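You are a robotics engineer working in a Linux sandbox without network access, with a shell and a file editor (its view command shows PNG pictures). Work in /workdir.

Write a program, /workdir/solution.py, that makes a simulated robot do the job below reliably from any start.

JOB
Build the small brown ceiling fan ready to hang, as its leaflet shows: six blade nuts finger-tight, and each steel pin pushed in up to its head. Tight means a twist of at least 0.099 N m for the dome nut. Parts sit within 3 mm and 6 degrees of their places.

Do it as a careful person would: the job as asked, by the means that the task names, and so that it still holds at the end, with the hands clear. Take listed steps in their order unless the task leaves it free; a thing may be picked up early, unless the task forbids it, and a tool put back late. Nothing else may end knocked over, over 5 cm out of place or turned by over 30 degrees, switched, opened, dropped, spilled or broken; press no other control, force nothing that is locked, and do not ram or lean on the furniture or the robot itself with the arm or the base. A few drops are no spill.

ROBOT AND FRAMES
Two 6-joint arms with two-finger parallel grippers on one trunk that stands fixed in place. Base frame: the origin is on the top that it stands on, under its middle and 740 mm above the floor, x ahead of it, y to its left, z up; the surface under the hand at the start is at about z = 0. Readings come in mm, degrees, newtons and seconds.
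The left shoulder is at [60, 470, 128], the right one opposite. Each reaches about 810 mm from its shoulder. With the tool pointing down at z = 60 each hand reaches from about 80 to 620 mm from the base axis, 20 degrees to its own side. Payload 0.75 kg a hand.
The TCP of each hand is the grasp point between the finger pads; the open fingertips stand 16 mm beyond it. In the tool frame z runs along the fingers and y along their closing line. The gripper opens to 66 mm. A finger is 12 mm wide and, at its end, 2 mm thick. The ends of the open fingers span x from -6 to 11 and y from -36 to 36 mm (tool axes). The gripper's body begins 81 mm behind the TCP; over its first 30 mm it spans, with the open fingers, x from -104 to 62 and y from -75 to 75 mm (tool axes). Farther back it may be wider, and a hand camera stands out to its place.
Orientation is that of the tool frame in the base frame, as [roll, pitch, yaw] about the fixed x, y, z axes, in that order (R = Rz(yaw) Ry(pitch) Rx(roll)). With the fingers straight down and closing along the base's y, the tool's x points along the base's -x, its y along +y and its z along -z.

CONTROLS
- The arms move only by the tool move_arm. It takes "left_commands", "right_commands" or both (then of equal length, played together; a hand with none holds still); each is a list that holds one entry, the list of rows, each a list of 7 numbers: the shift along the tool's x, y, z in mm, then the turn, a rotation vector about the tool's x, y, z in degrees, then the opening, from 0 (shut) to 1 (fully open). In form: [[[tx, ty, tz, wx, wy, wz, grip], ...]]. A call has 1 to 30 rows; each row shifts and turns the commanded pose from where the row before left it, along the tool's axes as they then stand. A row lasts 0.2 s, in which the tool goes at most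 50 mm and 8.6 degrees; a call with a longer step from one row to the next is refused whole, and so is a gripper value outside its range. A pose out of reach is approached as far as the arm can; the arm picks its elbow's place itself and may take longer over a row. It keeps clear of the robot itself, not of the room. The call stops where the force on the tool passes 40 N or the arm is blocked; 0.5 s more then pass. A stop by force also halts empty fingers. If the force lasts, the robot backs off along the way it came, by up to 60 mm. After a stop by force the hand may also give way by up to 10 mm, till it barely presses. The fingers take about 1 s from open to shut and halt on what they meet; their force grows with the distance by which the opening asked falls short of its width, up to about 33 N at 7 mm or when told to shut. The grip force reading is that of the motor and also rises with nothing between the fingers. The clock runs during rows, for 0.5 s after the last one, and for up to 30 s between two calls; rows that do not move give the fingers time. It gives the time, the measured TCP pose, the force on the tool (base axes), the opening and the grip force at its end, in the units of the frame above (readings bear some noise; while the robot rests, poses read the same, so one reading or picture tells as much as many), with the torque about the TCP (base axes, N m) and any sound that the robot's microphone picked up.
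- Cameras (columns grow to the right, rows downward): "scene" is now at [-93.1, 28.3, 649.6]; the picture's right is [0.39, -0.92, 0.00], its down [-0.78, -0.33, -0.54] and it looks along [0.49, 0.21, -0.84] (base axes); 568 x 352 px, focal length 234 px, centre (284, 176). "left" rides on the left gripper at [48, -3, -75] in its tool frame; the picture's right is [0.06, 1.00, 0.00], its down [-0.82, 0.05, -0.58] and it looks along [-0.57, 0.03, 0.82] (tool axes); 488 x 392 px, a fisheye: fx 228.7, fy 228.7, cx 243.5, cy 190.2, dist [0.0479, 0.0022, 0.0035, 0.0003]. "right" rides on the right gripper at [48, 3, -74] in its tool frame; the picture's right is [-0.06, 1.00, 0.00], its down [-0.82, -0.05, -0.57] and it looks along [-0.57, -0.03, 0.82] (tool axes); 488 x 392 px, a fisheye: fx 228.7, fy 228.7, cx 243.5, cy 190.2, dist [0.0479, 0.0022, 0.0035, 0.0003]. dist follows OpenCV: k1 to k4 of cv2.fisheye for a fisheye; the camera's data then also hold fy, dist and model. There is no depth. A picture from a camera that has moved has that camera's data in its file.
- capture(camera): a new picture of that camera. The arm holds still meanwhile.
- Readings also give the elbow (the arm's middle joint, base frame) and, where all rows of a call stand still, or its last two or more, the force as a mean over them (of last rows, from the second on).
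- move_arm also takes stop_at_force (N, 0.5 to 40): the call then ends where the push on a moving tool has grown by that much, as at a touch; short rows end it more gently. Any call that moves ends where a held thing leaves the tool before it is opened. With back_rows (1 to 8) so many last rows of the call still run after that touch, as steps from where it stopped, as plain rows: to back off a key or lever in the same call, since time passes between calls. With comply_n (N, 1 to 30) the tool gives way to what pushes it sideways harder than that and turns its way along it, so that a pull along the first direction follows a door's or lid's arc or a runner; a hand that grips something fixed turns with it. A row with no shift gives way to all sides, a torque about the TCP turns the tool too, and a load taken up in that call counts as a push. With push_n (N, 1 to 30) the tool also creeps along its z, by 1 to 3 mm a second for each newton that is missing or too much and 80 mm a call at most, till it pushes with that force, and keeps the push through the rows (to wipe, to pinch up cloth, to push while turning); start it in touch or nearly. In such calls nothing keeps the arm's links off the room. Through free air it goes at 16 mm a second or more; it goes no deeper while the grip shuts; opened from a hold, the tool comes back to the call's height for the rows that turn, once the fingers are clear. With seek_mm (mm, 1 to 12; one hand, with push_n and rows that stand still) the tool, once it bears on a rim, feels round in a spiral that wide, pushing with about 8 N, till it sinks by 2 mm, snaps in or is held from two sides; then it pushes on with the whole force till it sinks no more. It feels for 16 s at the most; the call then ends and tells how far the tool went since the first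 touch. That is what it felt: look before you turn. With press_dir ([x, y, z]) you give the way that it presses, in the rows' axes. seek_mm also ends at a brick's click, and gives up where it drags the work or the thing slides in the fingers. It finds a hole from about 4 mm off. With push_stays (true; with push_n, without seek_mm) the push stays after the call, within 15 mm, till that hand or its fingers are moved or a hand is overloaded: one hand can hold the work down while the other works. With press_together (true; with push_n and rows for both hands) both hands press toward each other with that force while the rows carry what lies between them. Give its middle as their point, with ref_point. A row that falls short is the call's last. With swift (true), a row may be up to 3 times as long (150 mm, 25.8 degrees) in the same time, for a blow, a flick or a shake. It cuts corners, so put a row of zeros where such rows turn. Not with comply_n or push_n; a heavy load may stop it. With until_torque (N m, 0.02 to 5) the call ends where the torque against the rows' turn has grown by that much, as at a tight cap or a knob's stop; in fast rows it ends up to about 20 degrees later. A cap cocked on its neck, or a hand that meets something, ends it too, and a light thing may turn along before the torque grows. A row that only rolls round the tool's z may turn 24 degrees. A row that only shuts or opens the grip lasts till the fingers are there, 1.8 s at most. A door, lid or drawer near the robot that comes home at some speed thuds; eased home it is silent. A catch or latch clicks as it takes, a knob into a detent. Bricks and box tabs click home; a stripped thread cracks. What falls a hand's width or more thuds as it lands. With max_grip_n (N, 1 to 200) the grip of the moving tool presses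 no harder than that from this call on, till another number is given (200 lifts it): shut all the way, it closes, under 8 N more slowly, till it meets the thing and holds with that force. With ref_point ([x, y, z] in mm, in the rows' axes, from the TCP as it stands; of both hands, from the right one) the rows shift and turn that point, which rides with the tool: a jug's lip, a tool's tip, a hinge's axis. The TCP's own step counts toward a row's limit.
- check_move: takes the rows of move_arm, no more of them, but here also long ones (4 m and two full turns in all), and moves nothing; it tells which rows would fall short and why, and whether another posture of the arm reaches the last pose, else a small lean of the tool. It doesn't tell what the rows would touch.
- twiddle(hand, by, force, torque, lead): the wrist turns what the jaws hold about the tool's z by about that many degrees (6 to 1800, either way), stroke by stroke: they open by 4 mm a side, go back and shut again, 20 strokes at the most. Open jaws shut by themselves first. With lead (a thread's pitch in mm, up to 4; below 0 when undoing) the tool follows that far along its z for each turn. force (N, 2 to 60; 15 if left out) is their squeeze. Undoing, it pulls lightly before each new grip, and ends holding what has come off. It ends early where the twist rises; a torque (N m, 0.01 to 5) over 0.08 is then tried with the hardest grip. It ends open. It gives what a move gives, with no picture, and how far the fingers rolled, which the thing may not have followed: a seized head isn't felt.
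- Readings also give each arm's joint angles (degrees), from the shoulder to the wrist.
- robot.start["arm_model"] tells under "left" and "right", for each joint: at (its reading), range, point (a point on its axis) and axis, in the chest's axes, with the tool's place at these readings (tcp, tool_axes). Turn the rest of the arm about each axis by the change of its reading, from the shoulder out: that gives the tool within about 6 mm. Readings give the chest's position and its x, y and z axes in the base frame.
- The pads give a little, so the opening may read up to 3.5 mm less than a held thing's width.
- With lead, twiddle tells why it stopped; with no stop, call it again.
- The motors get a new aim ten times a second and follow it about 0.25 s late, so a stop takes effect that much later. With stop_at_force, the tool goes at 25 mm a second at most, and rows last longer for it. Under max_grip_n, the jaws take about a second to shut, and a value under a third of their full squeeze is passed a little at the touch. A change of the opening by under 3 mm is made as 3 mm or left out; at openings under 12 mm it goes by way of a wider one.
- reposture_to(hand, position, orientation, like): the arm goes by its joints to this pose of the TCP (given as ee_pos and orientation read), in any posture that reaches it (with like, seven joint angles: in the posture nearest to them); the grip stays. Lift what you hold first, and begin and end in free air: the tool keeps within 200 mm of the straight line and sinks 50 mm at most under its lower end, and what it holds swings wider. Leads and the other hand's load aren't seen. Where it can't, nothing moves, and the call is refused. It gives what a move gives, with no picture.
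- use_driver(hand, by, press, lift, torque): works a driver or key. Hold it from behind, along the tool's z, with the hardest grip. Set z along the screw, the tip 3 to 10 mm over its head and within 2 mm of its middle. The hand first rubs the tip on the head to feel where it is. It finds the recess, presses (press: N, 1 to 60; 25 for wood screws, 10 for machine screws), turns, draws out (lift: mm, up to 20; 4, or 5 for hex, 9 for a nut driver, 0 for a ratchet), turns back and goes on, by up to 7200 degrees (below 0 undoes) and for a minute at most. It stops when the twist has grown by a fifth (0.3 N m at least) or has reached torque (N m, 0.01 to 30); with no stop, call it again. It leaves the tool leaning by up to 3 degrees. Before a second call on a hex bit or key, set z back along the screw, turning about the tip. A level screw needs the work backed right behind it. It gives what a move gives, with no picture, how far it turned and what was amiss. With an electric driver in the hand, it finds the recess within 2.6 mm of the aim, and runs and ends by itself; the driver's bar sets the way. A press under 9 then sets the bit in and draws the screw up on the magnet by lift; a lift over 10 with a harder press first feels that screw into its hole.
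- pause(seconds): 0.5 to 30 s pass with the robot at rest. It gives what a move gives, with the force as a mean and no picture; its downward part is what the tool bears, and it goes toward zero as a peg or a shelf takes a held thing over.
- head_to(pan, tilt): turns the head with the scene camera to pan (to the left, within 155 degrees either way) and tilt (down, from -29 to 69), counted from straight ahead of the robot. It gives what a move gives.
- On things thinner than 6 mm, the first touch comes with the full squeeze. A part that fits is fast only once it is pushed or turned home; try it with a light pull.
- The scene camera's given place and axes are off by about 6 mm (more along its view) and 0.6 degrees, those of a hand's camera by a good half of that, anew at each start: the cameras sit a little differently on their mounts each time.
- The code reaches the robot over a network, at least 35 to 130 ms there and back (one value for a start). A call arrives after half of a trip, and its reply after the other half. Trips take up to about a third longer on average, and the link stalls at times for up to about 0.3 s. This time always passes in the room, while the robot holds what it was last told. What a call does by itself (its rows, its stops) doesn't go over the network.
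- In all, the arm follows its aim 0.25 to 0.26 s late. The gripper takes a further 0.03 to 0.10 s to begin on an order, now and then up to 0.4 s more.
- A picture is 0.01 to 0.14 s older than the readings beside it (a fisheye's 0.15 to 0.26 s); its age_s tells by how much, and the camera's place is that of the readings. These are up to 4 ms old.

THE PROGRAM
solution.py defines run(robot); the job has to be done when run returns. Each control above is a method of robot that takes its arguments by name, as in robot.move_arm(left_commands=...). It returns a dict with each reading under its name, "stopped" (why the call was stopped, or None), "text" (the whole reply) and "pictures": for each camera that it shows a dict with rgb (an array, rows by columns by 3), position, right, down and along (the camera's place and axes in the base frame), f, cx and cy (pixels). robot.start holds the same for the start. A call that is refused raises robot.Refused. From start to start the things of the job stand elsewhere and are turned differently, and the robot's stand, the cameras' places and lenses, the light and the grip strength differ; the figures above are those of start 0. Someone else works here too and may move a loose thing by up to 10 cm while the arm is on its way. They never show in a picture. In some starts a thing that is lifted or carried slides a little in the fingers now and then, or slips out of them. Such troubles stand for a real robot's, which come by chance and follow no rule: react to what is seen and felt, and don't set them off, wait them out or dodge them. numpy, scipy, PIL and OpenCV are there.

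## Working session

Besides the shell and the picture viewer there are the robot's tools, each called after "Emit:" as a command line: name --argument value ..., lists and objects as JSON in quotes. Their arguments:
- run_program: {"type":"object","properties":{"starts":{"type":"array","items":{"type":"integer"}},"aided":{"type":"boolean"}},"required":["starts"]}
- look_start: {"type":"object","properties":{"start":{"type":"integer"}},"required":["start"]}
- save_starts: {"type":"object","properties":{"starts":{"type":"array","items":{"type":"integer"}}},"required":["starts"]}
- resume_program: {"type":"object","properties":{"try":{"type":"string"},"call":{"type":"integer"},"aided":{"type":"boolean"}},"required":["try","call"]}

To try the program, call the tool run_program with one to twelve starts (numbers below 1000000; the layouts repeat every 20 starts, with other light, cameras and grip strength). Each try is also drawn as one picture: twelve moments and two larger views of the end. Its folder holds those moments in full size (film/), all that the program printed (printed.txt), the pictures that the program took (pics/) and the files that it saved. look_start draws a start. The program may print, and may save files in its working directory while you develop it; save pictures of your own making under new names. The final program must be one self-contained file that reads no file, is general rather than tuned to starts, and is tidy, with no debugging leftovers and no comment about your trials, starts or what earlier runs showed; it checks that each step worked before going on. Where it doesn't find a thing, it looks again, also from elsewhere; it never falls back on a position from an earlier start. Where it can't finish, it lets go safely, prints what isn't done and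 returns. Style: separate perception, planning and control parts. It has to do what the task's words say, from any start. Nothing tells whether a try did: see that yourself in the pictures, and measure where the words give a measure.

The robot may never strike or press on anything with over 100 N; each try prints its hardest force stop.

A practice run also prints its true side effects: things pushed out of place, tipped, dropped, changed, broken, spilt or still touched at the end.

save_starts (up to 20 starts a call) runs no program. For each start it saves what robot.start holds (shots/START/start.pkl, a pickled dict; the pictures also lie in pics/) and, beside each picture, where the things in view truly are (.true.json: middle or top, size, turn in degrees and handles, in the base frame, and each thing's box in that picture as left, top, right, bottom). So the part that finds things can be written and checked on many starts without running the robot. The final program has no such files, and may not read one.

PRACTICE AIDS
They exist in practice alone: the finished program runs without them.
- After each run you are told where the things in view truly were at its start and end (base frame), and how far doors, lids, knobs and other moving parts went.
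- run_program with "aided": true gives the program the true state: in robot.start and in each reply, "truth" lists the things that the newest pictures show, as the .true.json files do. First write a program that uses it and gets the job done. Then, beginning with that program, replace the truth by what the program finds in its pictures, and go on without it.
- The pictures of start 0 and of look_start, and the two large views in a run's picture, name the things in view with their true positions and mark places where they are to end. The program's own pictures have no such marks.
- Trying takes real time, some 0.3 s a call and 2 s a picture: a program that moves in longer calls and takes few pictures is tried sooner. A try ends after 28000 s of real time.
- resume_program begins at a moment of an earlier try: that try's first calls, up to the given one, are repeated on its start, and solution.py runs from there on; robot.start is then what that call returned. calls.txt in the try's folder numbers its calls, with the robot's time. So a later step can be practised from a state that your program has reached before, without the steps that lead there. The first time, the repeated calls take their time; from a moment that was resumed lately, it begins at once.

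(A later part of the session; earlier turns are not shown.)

```bash
cd /workdir; cat src/g_grasps.py src/h_control.py
```

```text
# ======================================================================================
# Planning: how to hold a part so that it can be taken at one place and left at another
# ======================================================================================

APPROACH = 45.0
SQUEEZE = {NUT: 10, REEL: 15}


class Grasp:
    """A way to hold a part whose width between the pads is known.

    The tool has a yaw and a lean in the part's frame, and the point lies depth beyond its TCP and pad along its x.
    A grasp that does not mount is good for moving the part on the table only.
    """

    def __init__(self, point, yaw, lean, depth, width, cost, mounts=True, pad=4.0, slack=12.0):
        self.point, self.T = point, pose(point, pointing(yaw, lean)) @ shift(-pad, 0, -depth)
        self.width, self.opening, self.cost, self.mounts = width, width + slack, cost, mounts


def tips_over(height, lean):
    """The height of the fingertips' middle when their lower corner is at that height."""
    return height + 5.2 * abs(np.sin(np.radians(lean)))


def both_ways(*leans):
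    return [sign * lean for lean in leans for sign in (1, -1)]


GRASPS = {
    BLADE: [Grasp((50, 0, tips_over(3, lean)), yaw, lean, 16, 21, abs(lean) / 30 + yaw / 180, yaw == 0, slack=16)
            for yaw in (0, 180) for lean in [0] + both_ways(10, 20, 30)],
    NUT: [Grasp((0, 0, 1.8), 0, 0, 16, 13, 0, pad=0)]
    + [Grasp((0, 0, tips_over(1.2, lean)), 0, lean, 14.5, 14.2, 0.3 + abs(lean) / 100, False, slack=7)
       for lean in (10, 20, 25, 30, 35, 42, 49, 55, -20, -35)],
    ROD: [Grasp((0, 0, 170), 90, lean, 6, 20, abs(lean - 12) / 40) for lean in (0, 12, 24)],
    PIN: [Grasp((1.5, 0, -5), 0, lean, 16, 12.5, cost, slack=10) for lean, cost in ((120, 0), (126, 0), (133, 1))],
    BELL: [Grasp((0, 0, 60.5), 0, lean, 9, 34, abs(lean - 60) / 40 if lean > 0 else 0.8)
           for lean in (52, 60, 68, -48, -56)]
    + [Grasp((0, 0, tips_over(54, lean)), 0, lean, 16, 34, 0.3, False) for lean in (0, 25)],
    RING: [Grasp((0, 0, 8), 0, lean, 13, 36, abs(lean - 54) / 40) for lean in (44, 50, 54, 57)]
    + [Grasp((0, 0, tips_over(1.5, lean)), 0, lean, 16, 36, 0.3, False) for lean in (0, 25, -25)],
    CUP: [Grasp((8 * np.sign(lean), side * 42, 44), 0, lean, 16, 4, abs(lean - 45) / 40 if lean > 0 else 0.8, slack=12)
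          for side in (-1, 1) for lean in (35, 45, 55, -40)]
    + [Grasp((0, 42, 41), 0, 0, 16, 4, 0.3, False, slack=12)],
    SHACKLE: [Grasp((0, 0, 50), 0, lean, 9, 28, abs(lean - 35) / 40, abs(lean) > 15)
              for lean in (0, 25, 35, 45, 55, -25, -40)],
    REEL: [Grasp((0, 0, 0), 0, lean, 11, 30, abs(lean - 55) / 80) for lean in (45, 55, 65, -46, -60)],
}


class Place:
    """A pose at which a part is taken or left; turns about its z by the period do as well (0: by any angle).

    The way leads out of a fit, in the room's axes. A part that lies free has none.
    """

    def __init__(self, T, period, way=None):
        self.T, self.period, self.way = T, period, way


class Stance:
    """A grasp at a place: the poses of part and tool, the way out for the two, and the way back for the hand alone."""

    def __init__(self, grasp, T, way, back, cost):
        self.grasp, self.T, self.tool, self.way, self.back, self.cost = grasp, T, T @ grasp.T, way, back, cost


def reachable_stances(planner, kind, place, grasp, near):
    points, margins = hand_skin(grasp.opening)
    step = 5 if kind is NUT and not grasp.mounts else place.period or 15
    for flip, angle in itertools.product((0, 180) if kind is REEL else (0,), np.arange(0, 360, step)):
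        T = place.T @ turn(x=flip) @ turn(z=angle)
        tool = T @ grasp.T
        roll = abs(angle_between(tool[:3, 1], EZ) - 90)
        if tool[2, 2] > 0 or place.way is None and roll > 8 or (apply(tool, points)[:, 2] - margins).min() < -1.5:
            continue
        up, rear = APPROACH * EZ, -APPROACH * tool[:3, 2]
        ways = [(up, rear), (up, up), (3 * EZ + rear, rear)] if place.way is None else [(place.way, rear)]
        for rank, (way, back) in enumerate(ways[:1 if tool[2, 2] < -0.999 else 3]):
            postures = [planner.posture(moved(tool, step)) for step in (0 * way, way, back)]
            if all(q is not None for q in postures):
                cost = np.mean([planner.strain(q) for q in postures]) * 2 + planner.length(postures[0], near) / 1500
                yield Stance(grasp, T, way, back, cost + roll / 30 + 0.3 * rank)


def best_stance(planner, kind, places, grasp, obstacles, near):
    """The cheapest stance with a free way for the open hand and for the loaded one, or None."""
    best, load = None, apply(inv(grasp.T), kind.skin)
    options = [s for place in places for s in reachable_stances(planner, kind, place, grasp, near)]
    for s in sorted(options, key=lambda s: s.cost):
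        if best and s.cost >= best.cost:
            break
        away = moved(s.tool, s.way)
        gap = planner.least_gap([s.tool, moved(s.tool, s.back)], obstacles, grasp.opening)
        if gap >= 0:
            gap = min(gap, planner.least_gap([s.tool, away], obstacles, grasp.width))
        loaded = [blend(s.tool, away, 0.2), away] if places[0].way is None and kind is not ROD else [away]
        if gap >= 0 and planner.least_gap(loaded, obstacles, grasp.width, load) >= 0:
            s.cost += 2 * ramp(gap, 8, 0) ** 2
            best = s if best is None or s.cost < best.cost else best
    return best


def plan_transfer(planner, kind, start, ends, obstacles, near):
    """The stances in which to take a part and to leave it at one of the ends, or None."""
    best, least = None, np.inf
    for grasp in sorted(GRASPS[kind], key=lambda g: g.cost):
        if grasp.cost + 0.5 < least and (grasp.mounts or ends[0].way is None):
            first = best_stance(planner, kind, [start], grasp, obstacles, near)
            last = first and best_stance(planner, kind, ends, grasp, obstacles, planner.posture(first.tool))
            if last and grasp.cost + first.cost + last.cost < least:
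                best, least = (first, last), grasp.cost + first.cost + last.cost
    return best


def can_take(planner, thing, obstacles, near):
    place = Place(thing.T, thing.kind.period)
    return any(best_stance(planner, thing.kind, [place], grasp, obstacles, near) for grasp in GRASPS[thing.kind])


def free_spots(kind, lumps, near, area=(90, 560, -160, 515), cell=5.0):
    """Places at which a part may be laid down, the roomiest first."""
    low = np.array(area[::2])
    grid = np.ones(((np.array(area[1::2]) - low) / cell).astype(int)[::-1], np.uint8)
    grid[[0, -1]] = grid[:, [0, -1]] = 0
    for lump, T in lumps:
        if apply(T, lump.corners)[:, 2].min() < 130:
            blank(grid, (apply(T, lump.corners)[:, :2] - low) / cell, 1)
    clearance = cell * cv2.distanceTransform(grid, cv2.DIST_L2, 5)
    rest = next((T for T, _, holder in RESTS[kind] if not holder), None)
    if rest is None:
        return
    points = brick(np.arange(area[0], area[1], 10), np.arange(area[2], area[3], 10), [0])
    period = kind.period if kind.period > 60 or tilt_of(rest) > 45 else 0
    yaws, scores = (0, -25, 25, -50, 50, -90, 90) if period else (0,), []
    for yaw in yaws:
        outline = thinned(apply(turn(z=yaw) @ rest, kind.skin)[:, :2], 12)
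        gaps = lookup(clearance, (points[:, None, :2] + outline - low) / cell).min(1)
        score = np.minimum(gaps, 60) - np.linalg.norm(points[:, :2] - near[:2], axis=1) / 25 - abs(yaw) / 10
        scores.append(np.where(gaps > 10, score, -np.inf))
    scores = np.array(scores)
    while np.isfinite(scores.max()):
        i, k = np.unravel_index(scores.argmax(), scores.shape)
        yield Place(pose(points[k]) @ turn(z=yaws[i]) @ rest, period)
        scores[i, np.linalg.norm(points - points[k], axis=1) < 35] = -np.inf


class Joint:
    """How a part goes onto its host. The seat, the way out of it and the peek are in the host's frame.

    The two begin to hold each other at that depth along the way, with the tip of the part leading. At the peek the
    camera sees both. The play is the covariance of the seated part's pose, and the side, a yaw and a lean of the
    tool, is the one from which the result is best checked.
    """

    def __init__(self, kind, host, seat, period, depth, peek, play, way=EZ, tip=0.0, side=None):
        self.kind, self.host, self.seat, self.period, self.depth = kind, host, seat, period, depth
        self.peek, self.play, self.way, self.tip, self.side = np.array(peek, float), play, way, tip * EZ, side

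    def place(self, host, reach=None):
        """Where the part is carried to, with the way to the height of the peek, or by that reach."""
        short = self.depth - 4 if self.kind is NUT else 0
        return Place(host.T @ moved(self.seat, short * self.way), self.period,
                     (reach or self.peek @ self.way - short) * host.T[:3, :3] @ self.way)


def blade_joint(seat):
    play = spread([0.6, 0.6, 0.6, 1, 5, 1], shift(x=14), np.eye(4))
    return Joint(BLADE, MOTOR, seat, 360, STUD_TOP - DECK, seat[:3, :3] @ (-28, 0, 30), play)


def nut_joint(seat, side):
    seat = seat @ shift(0, side * STUD_SIDE, PLATE)
    return Joint(NUT, MOTOR, seat, 0, STUD_TOP - DECK - PLATE, 34 * EZ, spread([0.3, 0.3, 0.5, 1, 1, 20]))


def socket_joint(kind, host, z, side):
    play = spread([0.3, 0.3, 0.2, 0.6, 0.6, 3], shift(z=14), np.eye(4))
    return Joint(kind, host, shift(z=z), 180, 28, 44 * EZ, play, side=side)


def sleeve_joint(kind, z, bore=0.0):
    play = spread([0.7, 0.7, 0.3, 1, 1, 0.1])
    return Joint(kind, ROD, shift(z=z), 0, ROD_LENGTH - z - bore, (ROD_LENGTH - z + 16) * EZ, play, tip=bore)


def pin_joint(host, z):
    play = spread([0.3, 0.3, 0.5, 1.5, 1.5, 0.1])
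    return Joint(PIN, host, shift(0, 14, z) @ turn(x=90), 0, PIN_LENGTH, (0, 52, -5), play, EY, PIN_LENGTH, (0, 45))


BLADE_JOINTS = [(blade_joint(seat), [nut_joint(seat, side) for side in (-1, 1)]) for seat in stud_pairs()]
HANGER_JOINTS = [
    socket_joint(ROD, MOTOR, COLLAR, (-90, 45)), pin_joint(ROD, ROD_HOLES[0]),
    sleeve_joint(BELL, -13, 49), sleeve_joint(RING, 53), sleeve_joint(CUP, 65),
    socket_joint(SHACKLE, ROD, ROD_HOLES[1] - SHACKLE_HOLES[0], (-90, 45)), pin_joint(SHACKLE, SHACKLE_HOLES[0]),
    Joint(REEL, SHACKLE, shift(z=SHACKLE_HOLES[1]) @ turn(x=90), 0, 26, 42 * EZ, spread([0.4, 0.4, 0.7, 1, 1, 0.1])),
    pin_joint(SHACKLE, SHACKLE_HOLES[1])]


# ======================================================================================
# Control of one arm
# ======================================================================================

class Arm:
    """Moves an arm by its calibrated pose, and takes its pictures.

    Friction holds each joint until its aim is some way ahead of it. The arm keeps that lead in its commands,
    on the side toward which the joint is to go. A joint at rest breaks loose with a jerk, so it is given a short
    run before it has to stop exactly.
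    """

    LEAD, RUN, SCATTER = np.array([0.14, 0.58, 0.35, 0.14, 0.18, 0.12]), 0.5, 0.11
    WRIST_STIFFNESS = 0.135

    def __init__(self, robot, side):
        self.robot, self.side = robot, side
        self.chain = Chain(robot.start, side)
        picture = robot.start["pictures"][side]
        self.calibration = Calibration(self.chain, inv(read_pose(robot.start, side)) @ given_pose(picture))
        self.planner = Planner(self.calibration)
        self.tint = View(picture, given_pose(picture)).table_colour()
        self.grip, self.hold = 1.0, None
        self.note(robot.start)
        self.aim, self.home = self.q.copy(), self.q.copy()

    def note(self, reply):
        self.reply = reply
        joints = self.chain.angles(reply[self.side + "_joint angles"])
        self.q = self.chain.solve(read_pose(reply, self.side), joints)
        if self.q is None:
            self.q = joints
        self.width = reply[self.side + "_gripper_width"]

    @property
    def tool(self):
        return self.calibration.tool(self.q)

    @property
    def at_home(self):
        return np.abs(self.q - self.home).max() < 5

    def sag(self, q):
        return -0.05 * np.abs(self.chain.loads(q)) * np.eye(6)[1]

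    def view_of(self, picture, q, width):
        tool = self.calibration.tool(q)
        view = View(picture, tool @ self.calibration.mount(), self.tint)
        view.mask_fingers(tool, width)
        view.shot = picture, q, width
        return view

    def look(self):
        picture = self.robot.capture(camera=self.side)["pictures"][self.side]
        q = self.chain.solve(given_pose(picture) @ inv(self.calibration.given_mount), self.q)
        if q is not None:
            self.q = q
        return self.view_of(picture, self.q, self.width)

    def send(self, aims, rest=2, **options):
        """Command the aims in turn, one row each; tells whether the arm was stopped on the way."""
        rows, ends, last = [], [], self.chain.tool(self.aim)
        for aim in list(aims) + [aims[-1] if len(aims) else self.aim] * rest:
            goal = self.chain.tool(aim)
            step = difference(last, goal)
            n = int(max(np.linalg.norm(step[:3]) / 48, np.linalg.norm(step[3:]) / 8.4)) + 1
            parts = [blend(last, goal, k / n) for k in range(n + 1)]
            rows += [[*map(float, difference(a, b)), float(self.grip)] for a, b in zip(parts, parts[1:])]
            ends += [aim] * n
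            last = goal
        for k in range(0, len(rows), 30):
            self.note(self.robot.move_arm(**{self.side + "_commands": [rows[k:k + 30]]}, **options))
            self.aim = ends[k:k + 30][-1]
            if self.reply["stopped"] or any("out of reach" in key for key in self.reply):
                self.aim = self.q.copy()
                return True
        return False

    def follow(self, path, rest=1, touching=False, **options):
        """Go through postures. Unless the hand may be touching something, a stop is a trouble."""
        path = np.vstack([self.q, path])
        spans = np.ptp(path, axis=0)
        due, sides, aims = path[0], np.zeros(6), []
        for q in path[1:]:
            moving = (np.abs(q - due) > 0.02) & (spans > 0.12)
            sides = np.where(moving, np.sign(q - due), sides)
            if not aims:
                aims.append(due + sides * self.LEAD + self.sag(due))
            due = np.where(moving, q, due)
            aims.append(due + sides * self.LEAD + self.sag(due))
        stopped = self.send(aims, rest, **options)
        if stopped and not touching:
            raise Trouble(f"the {self.side} arm was stopped: {self.reply['stopped'] or 'out of reach'}")
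        if not touching:
            trust = np.where(np.abs(self.q - due) < 1.5, 0.6 * (spans > 0.4) + 0.4 * (spans.max() > 8), 0)
            self.aim = self.aim + trust * (sides != 0) * (self.q - due)
        return stopped

    def travel(self, route):
        for a, b in zip(route, route[1:]):
            tools = [self.chain.tool(q) for q in np.linspace(a, b, 9)]
            steps = np.array([difference(A, B) for A, B in zip(tools, tools[1:])])
            rows = 8 * max(np.linalg.norm(steps[:, :3], axis=1).max() / 40,
                           np.linalg.norm(steps[:, 3:], axis=1).max() / 7.8)
            self.follow([a + (b - a) * s for s in eased(rows)], rest=1 if b is route[-1] else 0)

    def postures(self, goal, step):
        start, q, path = self.tool, self.q, []
        for s in eased(max(distance(start, goal) / step, np.linalg.norm(difference(start, goal)[3:]) / 4)):
            q = self.calibration.solve(blend(start, goal, s), q)
            if q is None:
                raise Trouble("a pose is out of reach")
            path.append(q)
        return path

    def line(self, goal, step=12.0, **options):
        return self.follow(self.postures(goal, step), **options)

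    def settle(self, goal, point, away, within=0.5, slack=0.7, tries=4):
        """Bring a point that rides with the tool to its place, always from the side away, with some slack along it."""
        weights = np.diag([1, 1, 1, 0.8, 0.8, 0.5])
        weights[:3, :3] -= slack * np.outer(unit(away), unit(away))

        def miss(q):
            T = self.calibration.tool(q)
            return weights @ np.r_[apply(goal, point) - apply(T, point), rotvec(goal[:3, :3] @ T[:3, :3].T)]

        for k in range(tries):
            error = miss(self.q)
            if np.linalg.norm(error[:3]) < within * (1 + 0.15 * k) and np.linalg.norm(error[3:]) < 0.4 + within:
                break
            J = np.array([(error - miss(self.q + step)) / 0.01 for step in 0.01 * np.eye(6)]).T
            step = self.cheapest_step(J, error)
            outward = unit(away) @ J[:3]
            sides = np.where(np.abs(outward) > 0.3, -np.sign(outward), np.sign(step))
            start = np.where((step != 0) & (step * sides < self.RUN), step - sides * self.RUN, 0)
            self.follow([self.q + start, self.q + start, self.q + step][0 if start.any() else 2:])
        return np.linalg.norm(miss(self.q)[:3])

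    def cheapest_step(self, J, error):
        """The joints' step against an error. A joint stays put if its friction would add more error than it saves."""
        best = (np.inf, None)
        for chosen in list(itertools.product((False, True), repeat=6))[1:]:
            k, step = np.array(chosen), np.zeros(6)
            step[k] = np.linalg.solve(J[:, k].T @ J[:, k] + 0.01 * np.eye(k.sum()), J[:, k].T @ error)
            cost = ((error - J @ step) ** 2).sum() + ((J[:, k] * self.SCATTER) ** 2).sum()
            best = min(best, (cost, step), key=lambda pair: pair[0])
        return best[1]

    def relax(self):
        """Stop pressing: aim at where the arm is."""
        self.send([self.q + self.sag(self.q)], rest=0)

    def roll(self, angle, width=None, rate=24.0, rest=0, **options):
        """Turn the last joint alone, after setting the fingers. Tells whether it was stopped."""
        rows, n = [], int(abs(angle) / rate) + 1
        if width is not None:
            self.grip = width / FULL_OPENING
            rows.append([0.0] * 6 + [self.grip])
        rows += [[0.0] * 5 + [float(angle / n), self.grip]] * n + [[0.0] * 6 + [self.grip]] * rest
        self.note(self.robot.move_arm(**{self.side + "_commands": [rows]}, **options))
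        self.aim = self.q.copy() if self.reply["stopped"] else self.aim + angle * np.eye(6)[5]
        return bool(self.reply["stopped"])

    @property
    def twist(self):
        """The torque with which the last joint drives, friction included, in N m."""
        return self.WRIST_STIFFNESS * (self.aim[5] - self.q[5])

    def open_to(self, width, **options):
        self.grip = float(np.clip(width / FULL_OPENING, 0, 1))
        self.send([], rest=1, **options)
        return self.width


def eased(rows):
    """Fractions of a way, one for each row, that start and end gently."""
    n = int(np.ceil(rows))
    speeds = np.ones(max(n, 1)) if n < 4 else np.r_[0.35, 0.7, np.ones(n - 2), 0.65, 0.3]
    return np.cumsum(speeds) / speeds.sum()
```

```bash
cd /workdir; cat src/i_survey.py src/j_handling.py; cat dev/harness.py dev/x_split.py
```

```text
# ======================================================================================
# The job: first getting to know the table and the arms
# ======================================================================================

# Yaw, lean and distance of the views of a landmark; and places of the table, from the motor, with those of their views
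ROUND_THE_MOTOR = ((-40, 0, 300), (80, 0, 260), (20, 30, 290), (0, 45, 300), (-60, 30, 230), (-100, 45, 290),
                   (-140, 15, 260), (-180, 0, 240))
FROM_THE_RIGHT = ((40, 0, 300), (-40, 15, 250), (40, 30, 260), (100, 30, 280), (140, 0, 220))
OVER_THE_TABLE = ((100, 40, 220, -160, 15), (90, -70, 230, -120, 15), (0, -260, 310, -80, 30), (-130, -130, 280, -80, 15),
                  (130, -80, 240, -40, 15), (160, 50, 230, -20, 15), (150, 180, 230, -20, 15), (10, 150, 230, -20, 15),
                  (-110, 210, 260, -60, 0), (100, 270, 230, -100, 30), (40, 290, 260, 40, 30))
UNSEEN = [(Lump(brick((130, 560), (-500, 540), (0, 75)), 200), np.eye(4))]


def ranked(yaw, lean, yaws=range(-180, 180, 20), leans=(0, 15, 30, 45)):
    """Tool attitudes in the order of their nearness to the wanted one."""
    return sorted(itertools.product(yaws, leans), key=lambda a: abs(wrap(a[0] - yaw)) + 2.5 * abs(a[1] - lean))


class Workshop:
    """The two arms and what they know of the table."""

    def __init__(self, robot):
        self.robot = robot
        self.left, self.right = Arm(robot, "left"), Arm(robot, "right")
        self.room = Room([arm.chain.shoulder for arm in (self.left, self.right)])
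        self.motor, self.glances, self.lost = None, 0, []

    def move(self, arm, q, extra=()):
        """Take an arm to a posture along a free route."""
        obstacles = self.room.obstacles([arm.hold and arm.hold.thing], extra)
        width = arm.width if arm.hold else max(arm.width, arm.grip * FULL_OPENING)
        arm.travel(arm.planner.route(arm.q, q, obstacles, width, arm.hold and arm.hold.skin))

    def go_home(self, arm):
        if not arm.at_home:
            self.move(arm, arm.home)

    def look_at(self, arm, target, reach, attitudes, extra=()):
        """A picture of a place from the first attitude that can be had, or None."""
        obstacles = self.room.obstacles(extra=extra)
        for further in (0, 50, -50, 110):
            for q in arm.planner.vantages(target, reach + further, attitudes, obstacles, arm.width):
                self.move(arm, q, extra=extra)
                return arm.look()
        return None

    def find_fingers(self, arm):
        picture = self.robot.start["pictures"][arm.side]
        for _ in range(3):
            found = fit_fingers(picture, arm.calibration.given_mount, arm.tint)
            if found.support > 0.8:
                return arm.calibration.see_fingers(found)
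            arm.open_to(FULL_OPENING)
            arm.line(arm.tool @ turn(z=25))
            picture = arm.look().shot[0]

    def sight_landmark(self, arm, view, kind):
        """Improve an arm's calibration by a picture of its landmark."""
        calibration, q = arm.calibration, view.shot[1]
        found = fit(kind.mesh, [(calibration.landmark(), 2 * calibration.doubt(q))], [view], keep=3)
        if found.support > 0.55 and found.count > 120:
            calibration.see_landmark(q, view.T, found)

    def overview(self):
        """Find the motor and the boards behind the parts with the head's camera."""
        picture = self.robot.start["pictures"]["scene"]
        for pan in (10, 35, -15, None):
            view = View(picture, given_pose(picture))
            found = detect(MOTOR, [view], [], 1)
            if found:
                self.motor = Thing(MOTOR, level(found[0].T))
                self.motor.fitted = self.motor.firm = True
                self.room.things.append(self.motor)
                return view
            if pan is not None:
                self.robot.head_to(pan=pan, tilt=55)
                picture = self.robot.capture(camera="scene")["pictures"]["scene"]
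        raise Trouble("the motor is not to be seen")

    def survey(self):
        arm, room = self.left, self.room
        room.things, room.holders, room.boards = [], [], []
        scene = self.overview()
        unknown = UNSEEN + [(lump, shift(-20)) for lump, _ in find_backdrop(scene)]
        unknown += [(Lump(drum((45, -20), (45, 215)), 100), found.T) for found in detect(ROD, [scene], [self.motor], 2)]
        views = self.calibrate(arm, self.motor, ROUND_THE_MOTOR, unknown)
        self.motor.T = drilled(arm.calibration.landmark(), SPINDLE_BORES, views, (0, 120, 240))
        for x, y, reach, yaw, lean in OVER_THE_TABLE:
            views.append(self.look_at(arm, self.motor.T[:3, 3] + (x, y, 0), reach, ranked(yaw, lean), unknown))
        views = [view for view in views if view]
        for kind, count in KIT.items():
            if kind.paint != BROWN and not room.boards:
                room.boards = find_backdrop(self.trued(scene))
            self.admit(kind, detect(kind, views, room.things, count, fixtures=room.fixtures + room.boards))
        for kind, count in KIT.items():
            while len(room.loose(kind)) < count and self.search(kind):
                pass
        return views

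    def trued(self, view):
        """The head's view, with its pose set right by the things that are known."""
        whole = sum((t.kind.mesh.at(t.T) for t in self.room.things), Mesh())
        error = fit(whole, [(np.eye(4), spread([6, 6, 12, 1, 1, 1], view.T, np.eye(4)))], [view])
        view.T = inv(error.T) @ view.T
        return view

    def calibrate(self, arm, landmark, sides, unknown):
        """Find an arm's errors by looking at a thing from several sides. Gives the views."""
        self.find_fingers(arm)
        arm.calibration.anchor, views = landmark.T, []
        target = apply(landmark.T, landmark.kind.core.mean(0))
        for yaw, lean, reach in sides:
            view = self.look_at(arm, target, reach, ranked(yaw, lean), unknown)
            if view:
                self.sight_landmark(arm, view, landmark.kind)
                views.append(view)
        if len(arm.calibration.sightings) < 0.6 * len(sides):
            raise Trouble(f"the {arm.side} hand's camera does not make out the {landmark.kind.name}")
        return [arm.view_of(*view.shot) for view in views]

    def call_right_arm(self):
        """Calibrate the right arm on the blade that lies nearest to it, or else on the motor."""
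        arm, calibration = self.right, self.right.calibration
        self.go_home(self.left)
        if not calibration.sightings:
            landmark = min(self.room.loose(BLADE) + [self.motor], key=lambda t: t.T[1, 3])
            try:
                self.calibrate(arm, landmark, FROM_THE_RIGHT, UNSEEN)
            except Trouble:
                calibration.sightings.clear()
                raise
            calibration.base = landmark.T @ inv(calibration.landmark()) @ calibration.base

    def search(self, kind, near=None):
        """Look for a part that is missing: first round the place where it was, then all over the table."""
        middle, room, views = self.motor.T[:3, 3], self.room, []
        spots = [middle + (x, y, 0) for x, y, *_ in OVER_THE_TABLE]
        if near is not None:
            spots = [near * (1, 1, 0)] * 2 + sorted(spots, key=lambda spot: np.linalg.norm(spot - near))
        for spot in spots:
            self.glances += 1
            view = self.look_at(self.left, spot, 270, ranked(137.5 * self.glances, 15), UNSEEN)
            views += [view] if view else []
            if view and len(views) > 1:
                found = detect(kind, views[-4:], room.things, 1, around(spot, 140), room.fixtures + room.boards)
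                if found:
                    return self.admit(kind, found)
        return []

    def admit(self, kind, results):
        things = [Thing(kind, found.T) for found in results]
        self.room.things += things
        self.room.holders += [lump for found in results for lump in found.holder]
        return things


# ======================================================================================
# Control: taking, carrying and leaving parts under the eye of the hand's camera
# ======================================================================================

PADS = shift(4, 0, 8)


class Missing(Trouble):
    """A part is not where it was thought to be."""

    def __init__(self, thing):
        super().__init__(f"the {thing.kind.name} is not where it was")
        self.thing = thing


class Hold:
    """A part in the fingers: its pose in the tool's axes with the doubt about it, and the opening that it makes."""

    def __init__(self, thing, grasp, seen, width):
        self.thing, self.grasp, self.width = thing, grasp, width
        slid = difference(PADS, seen @ grasp.T @ PADS) * (1, 0, 1, 0, 1, 0)
        self.T = nudged(PADS, slid) @ inv(PADS) @ inv(grasp.T)
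        self.pivot = 0.3 if thing.kind is NUT else 1.0
        self.C = spread([0.8, 0.5, 0.8, 0.8, 2.5 * self.pivot, 3 if thing.kind is ROD else 1], PADS, self.T)

    @property
    def skin(self):
        return apply(self.T, self.thing.kind.skin)


def fit_near_or_far(mesh, T, near, far, view, blockers=None):
    """A fit within the near covariance, unless one within the far covariance is clearly better."""
    found = fit(mesh, [(T, near)], [view], blockers)
    if found.support < 0.8:
        other = fit(mesh, [(T, far)], [view], blockers, keep=3)
        if other.score > found.score + 0.07 and other.count > 0.75 * found.count:
            return other
    return found


def convincing(found, kind):
    return found.support > 0.55 * kind.clarity and found.count > 20


class Handling(Workshop):
    """Moves parts about."""

    def go_to(self, arm, tool):
        q = arm.planner.posture(tool)
        if q is None:
            raise Trouble("a pose is out of reach")
        self.move(arm, q)

    def see_loose(self, thing, view, doubt=2.5):
        """Fit a resting part near where it is thought to be."""
        round_ = not thing.kind.period and abs(thing.T[2, 2]) > 0.99
        guesses = [on_table(thing.T, doubt, 0.1 if round_ else 4)]
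        found = fit(thing.kind.mesh, guesses, [view], blockers_of(self.room.others(thing)))
        if not convincing(found, thing.kind) or found.support + 0.5 * found.contrast < 0.75 * thing.kind.clarity:
            raise Missing(thing)
        thing.T = found.T

    def see_held(self, arm, view):
        hold, tool = arm.hold, arm.tool
        self.feel_held(arm)
        near = hold.C + spread([0.3, 0.05, 0.3, 0.1, hold.pivot, 0.1], PADS, hold.T)
        far = hold.C + spread([3, 0.3, 4, 0.5, 7, 1], PADS, hold.T)
        blockers = blockers_of(self.room.others(hold.thing))
        found = fit_near_or_far(hold.thing.kind.mesh, tool @ hold.T, near, far, view, blockers)
        if found.support > 0.45 * hold.thing.kind.clarity:
            hold.T, hold.C = inv(tool) @ found.T, found.C
        hold.thing.T = tool @ hold.T

    @staticmethod
    def feel_held(arm):
        hold = arm.hold
        hold.thing.T = arm.tool @ hold.T
        if arm.width < hold.width - min(3.0, 0.5 * hold.width):
            raise Missing(hold.thing)

    def see_fan(self, view):
        """Follow the fan over the table. Gives the motor's pose as it seems here, with the arm's own errors."""
        firm, motor = [t for t in self.room.things if t.firm], self.motor.T
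        error = spread([0.5] * 3 + [0.15] * 3, view.T, motor)
        near, far = (error + spread([s, s, 0, 0, 0, s]) for s in (1.2, 5))
        mesh = sum((t.kind.mesh.at(inv(motor) @ t.T) for t in firm), Mesh())
        found = fit_near_or_far(mesh, motor, near, far, view, blockers_of(self.room.others(*firm)))
        if not convincing(found, MOTOR) or found.count < 60:
            return motor
        change = level(found.T) @ inv(motor)
        for thing in self.room.things:
            if thing.fitted:
                thing.T = change @ thing.T
        return found.T

    def see_host(self, host, view):
        """The pose of a part of the fan as it seems here."""
        guess = self.see_fan(view) @ inv(self.motor.T) @ host.T
        if host.firm:
            return guess
        C = host.play + spread([0.7] * 3 + [0.15] * 3, view.T, guess)
        found = fit(host.kind.mesh, [(guess, C)], [view], blockers_of(self.room.others(host)))
        return found.T if convincing(found, host.kind) else guess

    def take(self, arm, thing, stance):
        """Grasp a part. A resting one is sighted from close by first, and lifted afterwards."""
        grasp, turning, before = stance.grasp, inv(thing.T) @ stance.T, thing.T
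        arm.grip = grasp.opening / FULL_OPENING
        self.go_to(arm, moved(stance.tool, stance.back))
        if not thing.fitted:
            self.see_loose(thing, arm.look())
            if np.linalg.norm(apply(thing.T, grasp.point) - apply(before, grasp.point)) > 7:
                raise Trouble(f"the {thing.kind.name} has moved")
        tool, back = thing.T @ turning @ grasp.T, unit(stance.back)
        arm.line(moved(tool, stance.back / 2), 9, rest=0)
        arm.line(moved(tool, 4 * back), 7)
        arm.settle(moved(tool, 4 * back), (0, 0, 12), back, 0.6)
        arm.line(moved(arm.tool, back * ((tool - arm.tool)[:3, 3] @ back)), 3, touching=True)
        width = arm.open_to(0, max_grip_n=SQUEEZE.get(thing.kind, 200))
        if not max(grasp.width - 3.5, 0.3 * grasp.width) < width < grasp.width + 1:
            arm.open_to(grasp.opening)
            raise Missing(thing)
        thing.T = thing.T @ turning
        arm.hold = Hold(thing, grasp, inv(arm.tool) @ thing.T, width)
        if not thing.fitted:
            arm.line(moved(arm.tool, stance.way), 8)
            self.see_held(arm, arm.look())

    def put(self, arm, stance):
        """Lay the held part on the table."""
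        thing = arm.hold.thing
        self.go_to(arm, moved(stance.T, stance.way) @ inv(arm.hold.T))
        self.see_held(arm, arm.look())
        arm.line(moved(stance.T, 0.3 * stance.way) @ inv(arm.hold.T), 8, rest=0)
        arm.line(moved(stance.T, 5 * EZ) @ inv(arm.hold.T), 4)
        self.advance(arm, stance.T, EZ, -1)
        self.let_go(arm, stance.back)
        thing.T = moved(stance.T, (thing.T - stance.T)[:3, 3] * (1, 1, 0))
        self.see_loose(thing, arm.look())

    def align(self, arm, host, seat, peek):
        """Hold the part at an offset from its seat, as pictures show the two. Gives the host's pose."""
        def tool(T):
            return T @ pose(peek) @ seat @ inv(arm.hold.T)

        self.go_to(arm, tool(host.T))
        for _ in range(3):
            view = arm.look()
            self.see_held(arm, view)
            seen = self.see_host(host, view)
            step = difference(arm.tool, tool(seen))
            if np.linalg.norm(step[:3]) < 6 and np.linalg.norm(step[3:]) < 4:
                break
            arm.line(tool(seen))
        return seen

    @staticmethod
    def poise(arm, goal, way, point, within=0.5):
        """Stop the held part short of its place by that way, with a point of it exactly in line."""
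        tool = moved(goal, way) @ inv(arm.hold.T)
        arm.line(moved(tool, 6 * unit(way)), 9, rest=0)
        arm.line(tool, 4)
        arm.settle(tool, apply(arm.hold.T, point), way, within)

    def advance(self, arm, goal, way, short, **options):
        """Go straight on against a way till the held part is that short of its place. Gives the distance left."""
        def left():
            return ((arm.tool @ arm.hold.T)[:3, 3] - goal[:3, 3]) @ way

        arm.line(moved(arm.tool, way * (short - left())), 3 if left() - short < 40 else 7, touching=True, **options)
        self.feel_held(arm)
        return left()

    def driven_off(self, arm, host, seen, way):
        """How far a held pin has pushed its host along, instead of going into it."""
        pushed = spread([0.3, 5, 0.7, 1, 0.2, 2], seen, seen) + spread([0.3] * 3 + [0.1] * 3, arm.tool, seen)
        found = fit(host.kind.mesh, [(seen, pushed)], [arm.look()], blockers_of(self.room.others(host)))
        return (seen - found.T)[:3, 3] @ way if convincing(found, host.kind) else 0.0

    def insert(self, arm, joint, host, seat):
        """Slide the held part onto its seat. Where it does not go in, back off and aim anew."""
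        way = host.T[:3, :3] @ joint.way
        across = unit(np.cross(way, arm.tool[:3, 1]))
        for a, b in ((0, 0), (0, 0), (1.3, 0), (-1.3, 0), (0, 1.3), (0, -1.3)):
            seen = self.align(arm, host, seat, joint.peek)
            goal = moved(seen @ seat, a * across + b * np.cross(way, across))
            self.poise(arm, goal, (joint.depth + 4) * way, joint.tip)
            for short in (joint.depth - 8, -2.5):
                left = self.advance(arm, goal, way, short)
                if joint.kind is PIN:
                    left += self.driven_off(arm, host, seen, way)
                else:
                    self.see_held(arm, arm.look())
                    left = (apply(arm.hold.thing.T, joint.tip) - apply(goal, joint.tip)) @ way
                if left > short + (4.5 if short > 0 else 7):
                    break
            else:
                return
            arm.relax()
            self.advance(arm, goal, way, joint.peek @ joint.way)
        raise Trouble(f"the {joint.kind.name} does not go in")

    @staticmethod
    def let_go(arm, back=None):
        hold = arm.hold
        hold.thing.T = arm.tool @ hold.T
        arm.relax()
        arm.hold = None
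        arm.open_to(hold.grasp.opening)
        arm.line(arm.tool @ shift(z=-APPROACH) if back is None else moved(arm.tool, back), 8)

    def withdraw(self, arm):
        """After a trouble, take the hand out from among the parts by the freest straight way."""
        if arm.hold:
            arm.open_to(0)
            try:
                self.feel_held(arm)
            except Missing:
                self.forget(arm.hold.thing)
                arm.hold = None
        obstacles, tool = self.room.obstacles([arm.hold and arm.hold.thing]), arm.tool
        load = arm.hold and arm.hold.skin

        def room(way):
            postures = [arm.planner.posture(moved(tool, s * way)) for s in (0.25, 0.5, 1)]
            return sum(-99 if q is None else arm.planner.gap(q, obstacles, arm.width, load) for q in postures)

        arm.relax()
        ways = [APPROACH * unit(way) for way in (EZ, -tool[:3, 2], EZ - tool[:3, 2])] + [0 * EZ]
        arm.line(moved(tool, max(ways[::-1], key=room)), 6, touching=True)

    def forget(self, thing):
        if thing in self.room.things:
            self.room.things.remove(thing)
            self.lost.append(thing)


# ---------------- development harness (not part of the final program) ----------------
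import pickle as _pk, time as _tm, os as _os, traceback as _tb
np.set_printoptions(precision=2, suppress=True, linewidth=200)
_G = globals()
import builtins as _bi
_LOG = [None]
def print(*a, **k):
    k.pop('flush', None)
    _bi.print(*a, **k, file=_LOG[0], flush=True)
JOINTS = [j for joint, nuts in BLADE_JOINTS for j in (joint, *nuts)] + HANGER_JOINTS
class _P(_pk.Pickler):
    def persistent_id(s, o):
        if isinstance(o, Kind): return ('g', [k for k, v in _G.items() if v is o][0])
        if isinstance(o, type) and _G.get(o.__name__) is o and o.__module__ == Kind.__module__: return ('g', o.__name__)
        if isinstance(o, (Recorder, Replayer)): return ('robot', 0)
        if isinstance(o, Joint): return ('joint', JOINTS.index(o))
    def reducer_override(s, o):
        if not isinstance(o, type) and type(o).__module__ == Kind.__module__ and _G.get(type(o).__name__) is type(o):
            d = dict(o.__dict__)
            return object.__new__, (type(o),), d
        return NotImplemented
def _load(f, robot):
    class U(_pk.Unpickler):
        def persistent_load(s, p):
            if p[0] == 'lump': return [v for k, v in RESTS.items() if k.name == p[1]][0][p[2]][2][0]
            if p[0] == 'joint': return JOINTS[p[1]]
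            return robot if p[0] == 'robot' else _G[p[1]]
    return U(open(f, 'rb')).load()
def _strip(r):
    r = dict(r)
    if r.get('pictures'): r['pictures'] = {c: {k: v for k, v in p.items() if k != 'rgb'} for c, p in r['pictures'].items()}
    return r
class Recorder:
    live = True
    def __init__(s, robot, n=0):
        s.r, s.start, s.Refused, s.n, s.log, s.wall = robot, robot.start, robot.Refused, n, {}, {}
        s.log['start'] = robot.start; s.truth = robot.start.get('truth'); s.t = 0
    def __getattr__(s, name):
        def call(**k):
            t = _tm.time()
            try: r = getattr(s.r, name)(**k)
            except s.Refused as e:
                print('REFUSED', name, e); raise
            s.n += 1; s.log[s.n] = (name, k, _strip(r)); s.wall[name] = s.wall.get(name, 0) + _tm.time() - t
            s.truth = r.get('truth', s.truth); s.t = r.get('t', s.t)
            extra = [l for l in r.get('text', '').split('\n') if not l.startswith(('t:', 'left_', 'right_', 'chest', 'head pan', 'truth', 'left joints allow', 'right joints allow'))]
            if extra and name != 'capture': print('   #%d %s:' % (s.n, name), ' | '.join(extra)[:600])
            return r
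        return call
    def save(s): _pk.dump(s.log, open('log.pkl', 'wb'))
class Replayer:
    live = False
    class Refused(Exception): pass
    def __init__(s, folder, n=0):
        s.f, s.n, s.log = folder, n, _pk.load(open(folder + '/log.pkl', 'rb')); s.start = s.log['start']; s.truth = None; s.t = 0; s.wall = {}
    def reply(s, n):
        r = dict(s.log[n][2])
        if r.get('pictures'):
            import glob
            caps = [k for k in s.log if k != 'start' and s.log[k][2].get('pictures')]
            files = [f for f in sorted(glob.glob(s.f + '/pics/*.png'), key=lambda f: int(f.split('/')[-1].split('_')[0])) if '/000_' not in f]
            f = files[len(files) - len(caps) + caps.index(n)]
            r['pictures'] = {c: {**p, 'rgb': cv2.imread(f)[..., ::-1].copy()} for c, p in r['pictures'].items()}
        return r
    def __getattr__(s, name):
        def call(**k):
            if s.n + 1 not in s.log or s.log[s.n + 1][0] != name: raise EOFError('replay diverges at %d: %s' % (s.n + 1, name))
            s.n += 1; r = s.reply(s.n); s.truth = r.get('truth', s.truth); s.t = r.get('t', s.t)
            return r
        return call
    def save(s): pass
def checkpoint(job, name):
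    R = job.robot
    print('== %s  call %d  t %.0f  cpu %.0f  wall' % (name, R.n, R.t, _tm.process_time()), {k: round(v) for k, v in R.wall.items()}, flush=True)
    if R.live: _P(open('ck_%03d.pkl' % R.n, 'wb')).dump(job); R.save()
    _sheets(R)
_fit0, _SHOTS, _ROBOT, TRACE = fit, [], [None], [True]
def fit(mesh, guesses, views, blockers=None, keep=2):
    import sys
    r = _fit0(mesh, guesses, views, blockers, keep)
    who = sys._getframe(1).f_code.co_name
    if who == 'fit_near_or_far': who = sys._getframe(2).f_code.co_name + ('+far' if keep == 3 else '')
    if TRACE[0] and len(views) == 1 and hasattr(views[0], 'shot') and who not in ('detect', 'sight_landmark'):
        v, n = views[0], _ROBOT[0].n if _ROBOT[0] else 0
        g = guesses[0][0]; tool = v.T @ inv(_MOUNT[0]); p = tool @ shift(0, 0, 12)
        d = difference(p, r.T @ inv(g) @ p)
        text = '%s s%.2f n%d c%.2f' % (who, r.support, r.count, r.contrast)
        print('   #%d %s  moved(tool axes) %s' % (n, text, d))
        if not _SHOTS or _SHOTS[-1][0] is not v.rgb: _SHOTS.append([v.rgb, n, [], []])
        o = Outline(v, mesh, r.T, np.zeros((0, 3, 3)) if blockers is None else blockers, 1500)
        _SHOTS[-1][2].append(v.project(apply(r.T, o.local))); _SHOTS[-1][3].append(text)
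    return r
_MOUNT = [pose((48, -3, -75), Rotation.from_matrix(np.array([[0.06, 1, 0], [-0.82, 0.05, -0.58], [-0.57, 0.03, 0.82]]).T).as_matrix())]
def _sheets(R, out='.'):
    while _SHOTS:
        part = _SHOTS[:12]; del _SHOTS[:12]; M = np.zeros((520 * -(-len(part) // 4), 2000, 3), np.uint8)
        for k, (rgb, n, pts, texts) in enumerate(part):
            s = 1.9; A = np.array([[-s, 0, 250 + s * 243], [0, -s, 260 + s * 125]])
            im = cv2.warpAffine(rgb[..., ::-1].copy(), A, (500, 520), flags=cv2.INTER_CUBIC)
            for j, (P, t) in enumerate(zip(pts, texts)):
                col = [(0, 255, 0), (255, 255, 0), (255, 0, 255), (0, 0, 255)][j % 4]
                for p in P @ A[:, :2].T + A[:, 2]: cv2.circle(im, tuple(p.round().astype(int)), 0, col, -1)
                cv2.putText(im, '#%d %s' % (n, t), (3, 14 + 15 * j), 0, .45, col)
            M[k // 4 * 520:k // 4 * 520 + 520, k % 4 * 500:k % 4 * 500 + 500] = im
        cv2.imwrite('%s/dbg_%03d.jpg' % (out, part[0][1]), M, [1, 92])
def truth(job, name=None, low=-99):
    T = job.robot.truth or []
    for t in T:
        if (name is None or name in t['name']) and (t['centre'][2] > low): print('     truth', t['name'], t['centre'], 'yaw', t['yaw'], 'tilt', t['tilt'])
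def state(arm, text=''):
    r = arm.reply; s = arm.side
    print('   @%d %s tool %s width %.1f gripF %.1f F %s Tq %s lag %s' % (_ROBOT[0].n, text, arm.tool[:3, 3], arm.width, r[s + '_grip_force'], r[s + '_wrist_force'], r[s + '_torque'], arm.aim - arm.q))
_settle0 = Arm.settle
def _settle(self, *a, **k):
    n = _ROBOT[0].n if _ROBOT[0] else 0; r = _settle0(self, *a, **k)
    if _ROBOT[0]: print('   settle %d calls -> %.2f' % (_ROBOT[0].n - n, r))
    return r
Arm.settle = _settle
_follow0, _FOL = Arm.follow, []
def _follow(self, path, rest=1, touching=False, **k):
    q0 = self.q.copy(); r = _follow0(self, path, rest, touching, **k)
    if not touching and rest and self.robot.live:
        h = self.hold; _FOL.append((self.side, q0, np.array(path), self.q.copy(), self._sent.copy(), h and h.thing.kind.name, h and h.T.copy()))
    return r
_send0 = Arm.send
def _send(self, *a, **k):
    r = _send0(self, *a, **k); self._sent = self.aim.copy(); return r
Arm.follow, Arm.send = _follow, _send
RESUME = None
def run(robot):
    R = _ROBOT[0] = Recorder(robot, RESUME[1] if RESUME else 0); _LOG[0] = open('log.txt', 'w')
    try:
        job = None
        if RESUME: job = _load('/workdir/runs/%s/ck_%03d.pkl' % RESUME, R); job.__class__ = Assembly
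        experiment(R, job)
    except Exception: print(_tb.format_exc()); _bi.print(_tb.format_exc()[-300:])
    finally: _sheets(R); R.save(); _pk.dump(_FOL, open('follow.pkl', 'wb')); print('maxrss', __import__('resource').getrusage(0).ru_maxrss // 1024, 'calls', R.n, 't', R.t, 'cpu', round(_tm.process_time()), {k: round(v) for k, v in R.wall.items()})
_detect0 = detect
def detect(kind, *a, **k):
    r = _detect0(kind, *a, **k)
    if _LOG[0]: print('detect', kind.name, ' '.join('(%d,%d)m%.2f' % (*apply(f.T, kind.middle)[:2], f.merit) for f in r))
    return r

def _name(a):
    if isinstance(a, Joint): return '%s#%d' % (a.kind.name, JOINTS.index(a))
    if isinstance(a, Thing): return '%s(%d,%d,%d)' % (a.kind.name, *a.middle)
    if isinstance(a, Kind): return a.name
    if isinstance(a, Arm): return a.side
    if isinstance(a, Stance): return 'lean%d/h%d' % (angle_between(a.tool[:3, 2], -EZ), heading(-a.tool[:3, 0]))
    if isinstance(a, (bool, np.bool_)): return str(a)
    if isinstance(a, (int, float)): return '%.2f' % a
    if isinstance(a, np.ndarray) and a.ndim == 1: return str(a)
    if isinstance(a, tuple): return ' '.join(map(_name, a))
    return ''
def _trace(cls, name, after=None):
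    f0 = getattr(cls, name)
    def f(self, *a, **k):
        if not _LOG[0]: return f0(self, *a, **k)
        print('> %s %s  @%d' % (name, _name(a), _ROBOT[0].n))
        r = f0(self, *a, **k)
        if _name(r): print('< %s %s' % (name, _name(r)))
        if after: after(self, *a)
        return r
    setattr(cls, name, f)
def _after_mount(job, joint):
    truth(job, joint.kind.name.split()[-1], 60); checkpoint(job, 'done ' + _name(joint))
def _after_take(job, arm, thing, stance):
    state(arm, 'held'); print('     hold', difference(PADS, arm.hold.T @ stance.grasp.T @ PADS)); truth(job, thing.kind.name.split()[-1], thing.middle[2] - 15)
for _n in 'put align insert reseat inspect park search start_nut sight_nut run_down tighten driven_off check_blade withdraw find_holes call_right_arm'.split(): _trace(Assembly, _n)
_trace(Assembly, 'advance', lambda job, arm, *a: state(arm))
_trace(Assembly, 'take', _after_take); _trace(Assembly, 'mount', _after_mount); _trace(Assembly, 'screw_on', _after_mount)

def experiment(R, job):
    print(_os.getcwd())
    job = Assembly(R)
    persist = job.persist
    job.survey()
    checkpoint(job, 'surveyed')
    if int(_os.getcwd().split('start')[-1]) % 2 if 'start' in _os.getcwd() else job.room.loose(RING)[0].T[1, 3] < 306:
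        job.open_joints = []
        for joint in HANGER_JOINTS: job.persist(job.mount, joint, tries=3)
    else:
        job.fix_blade(*BLADE_JOINTS[0])
        job.persist(job.clear_for, BLADE_JOINTS[1][0], tries=3)
        job.persist(job.mount, BLADE_JOINTS[1][0], tries=3)
    job.finish()
```

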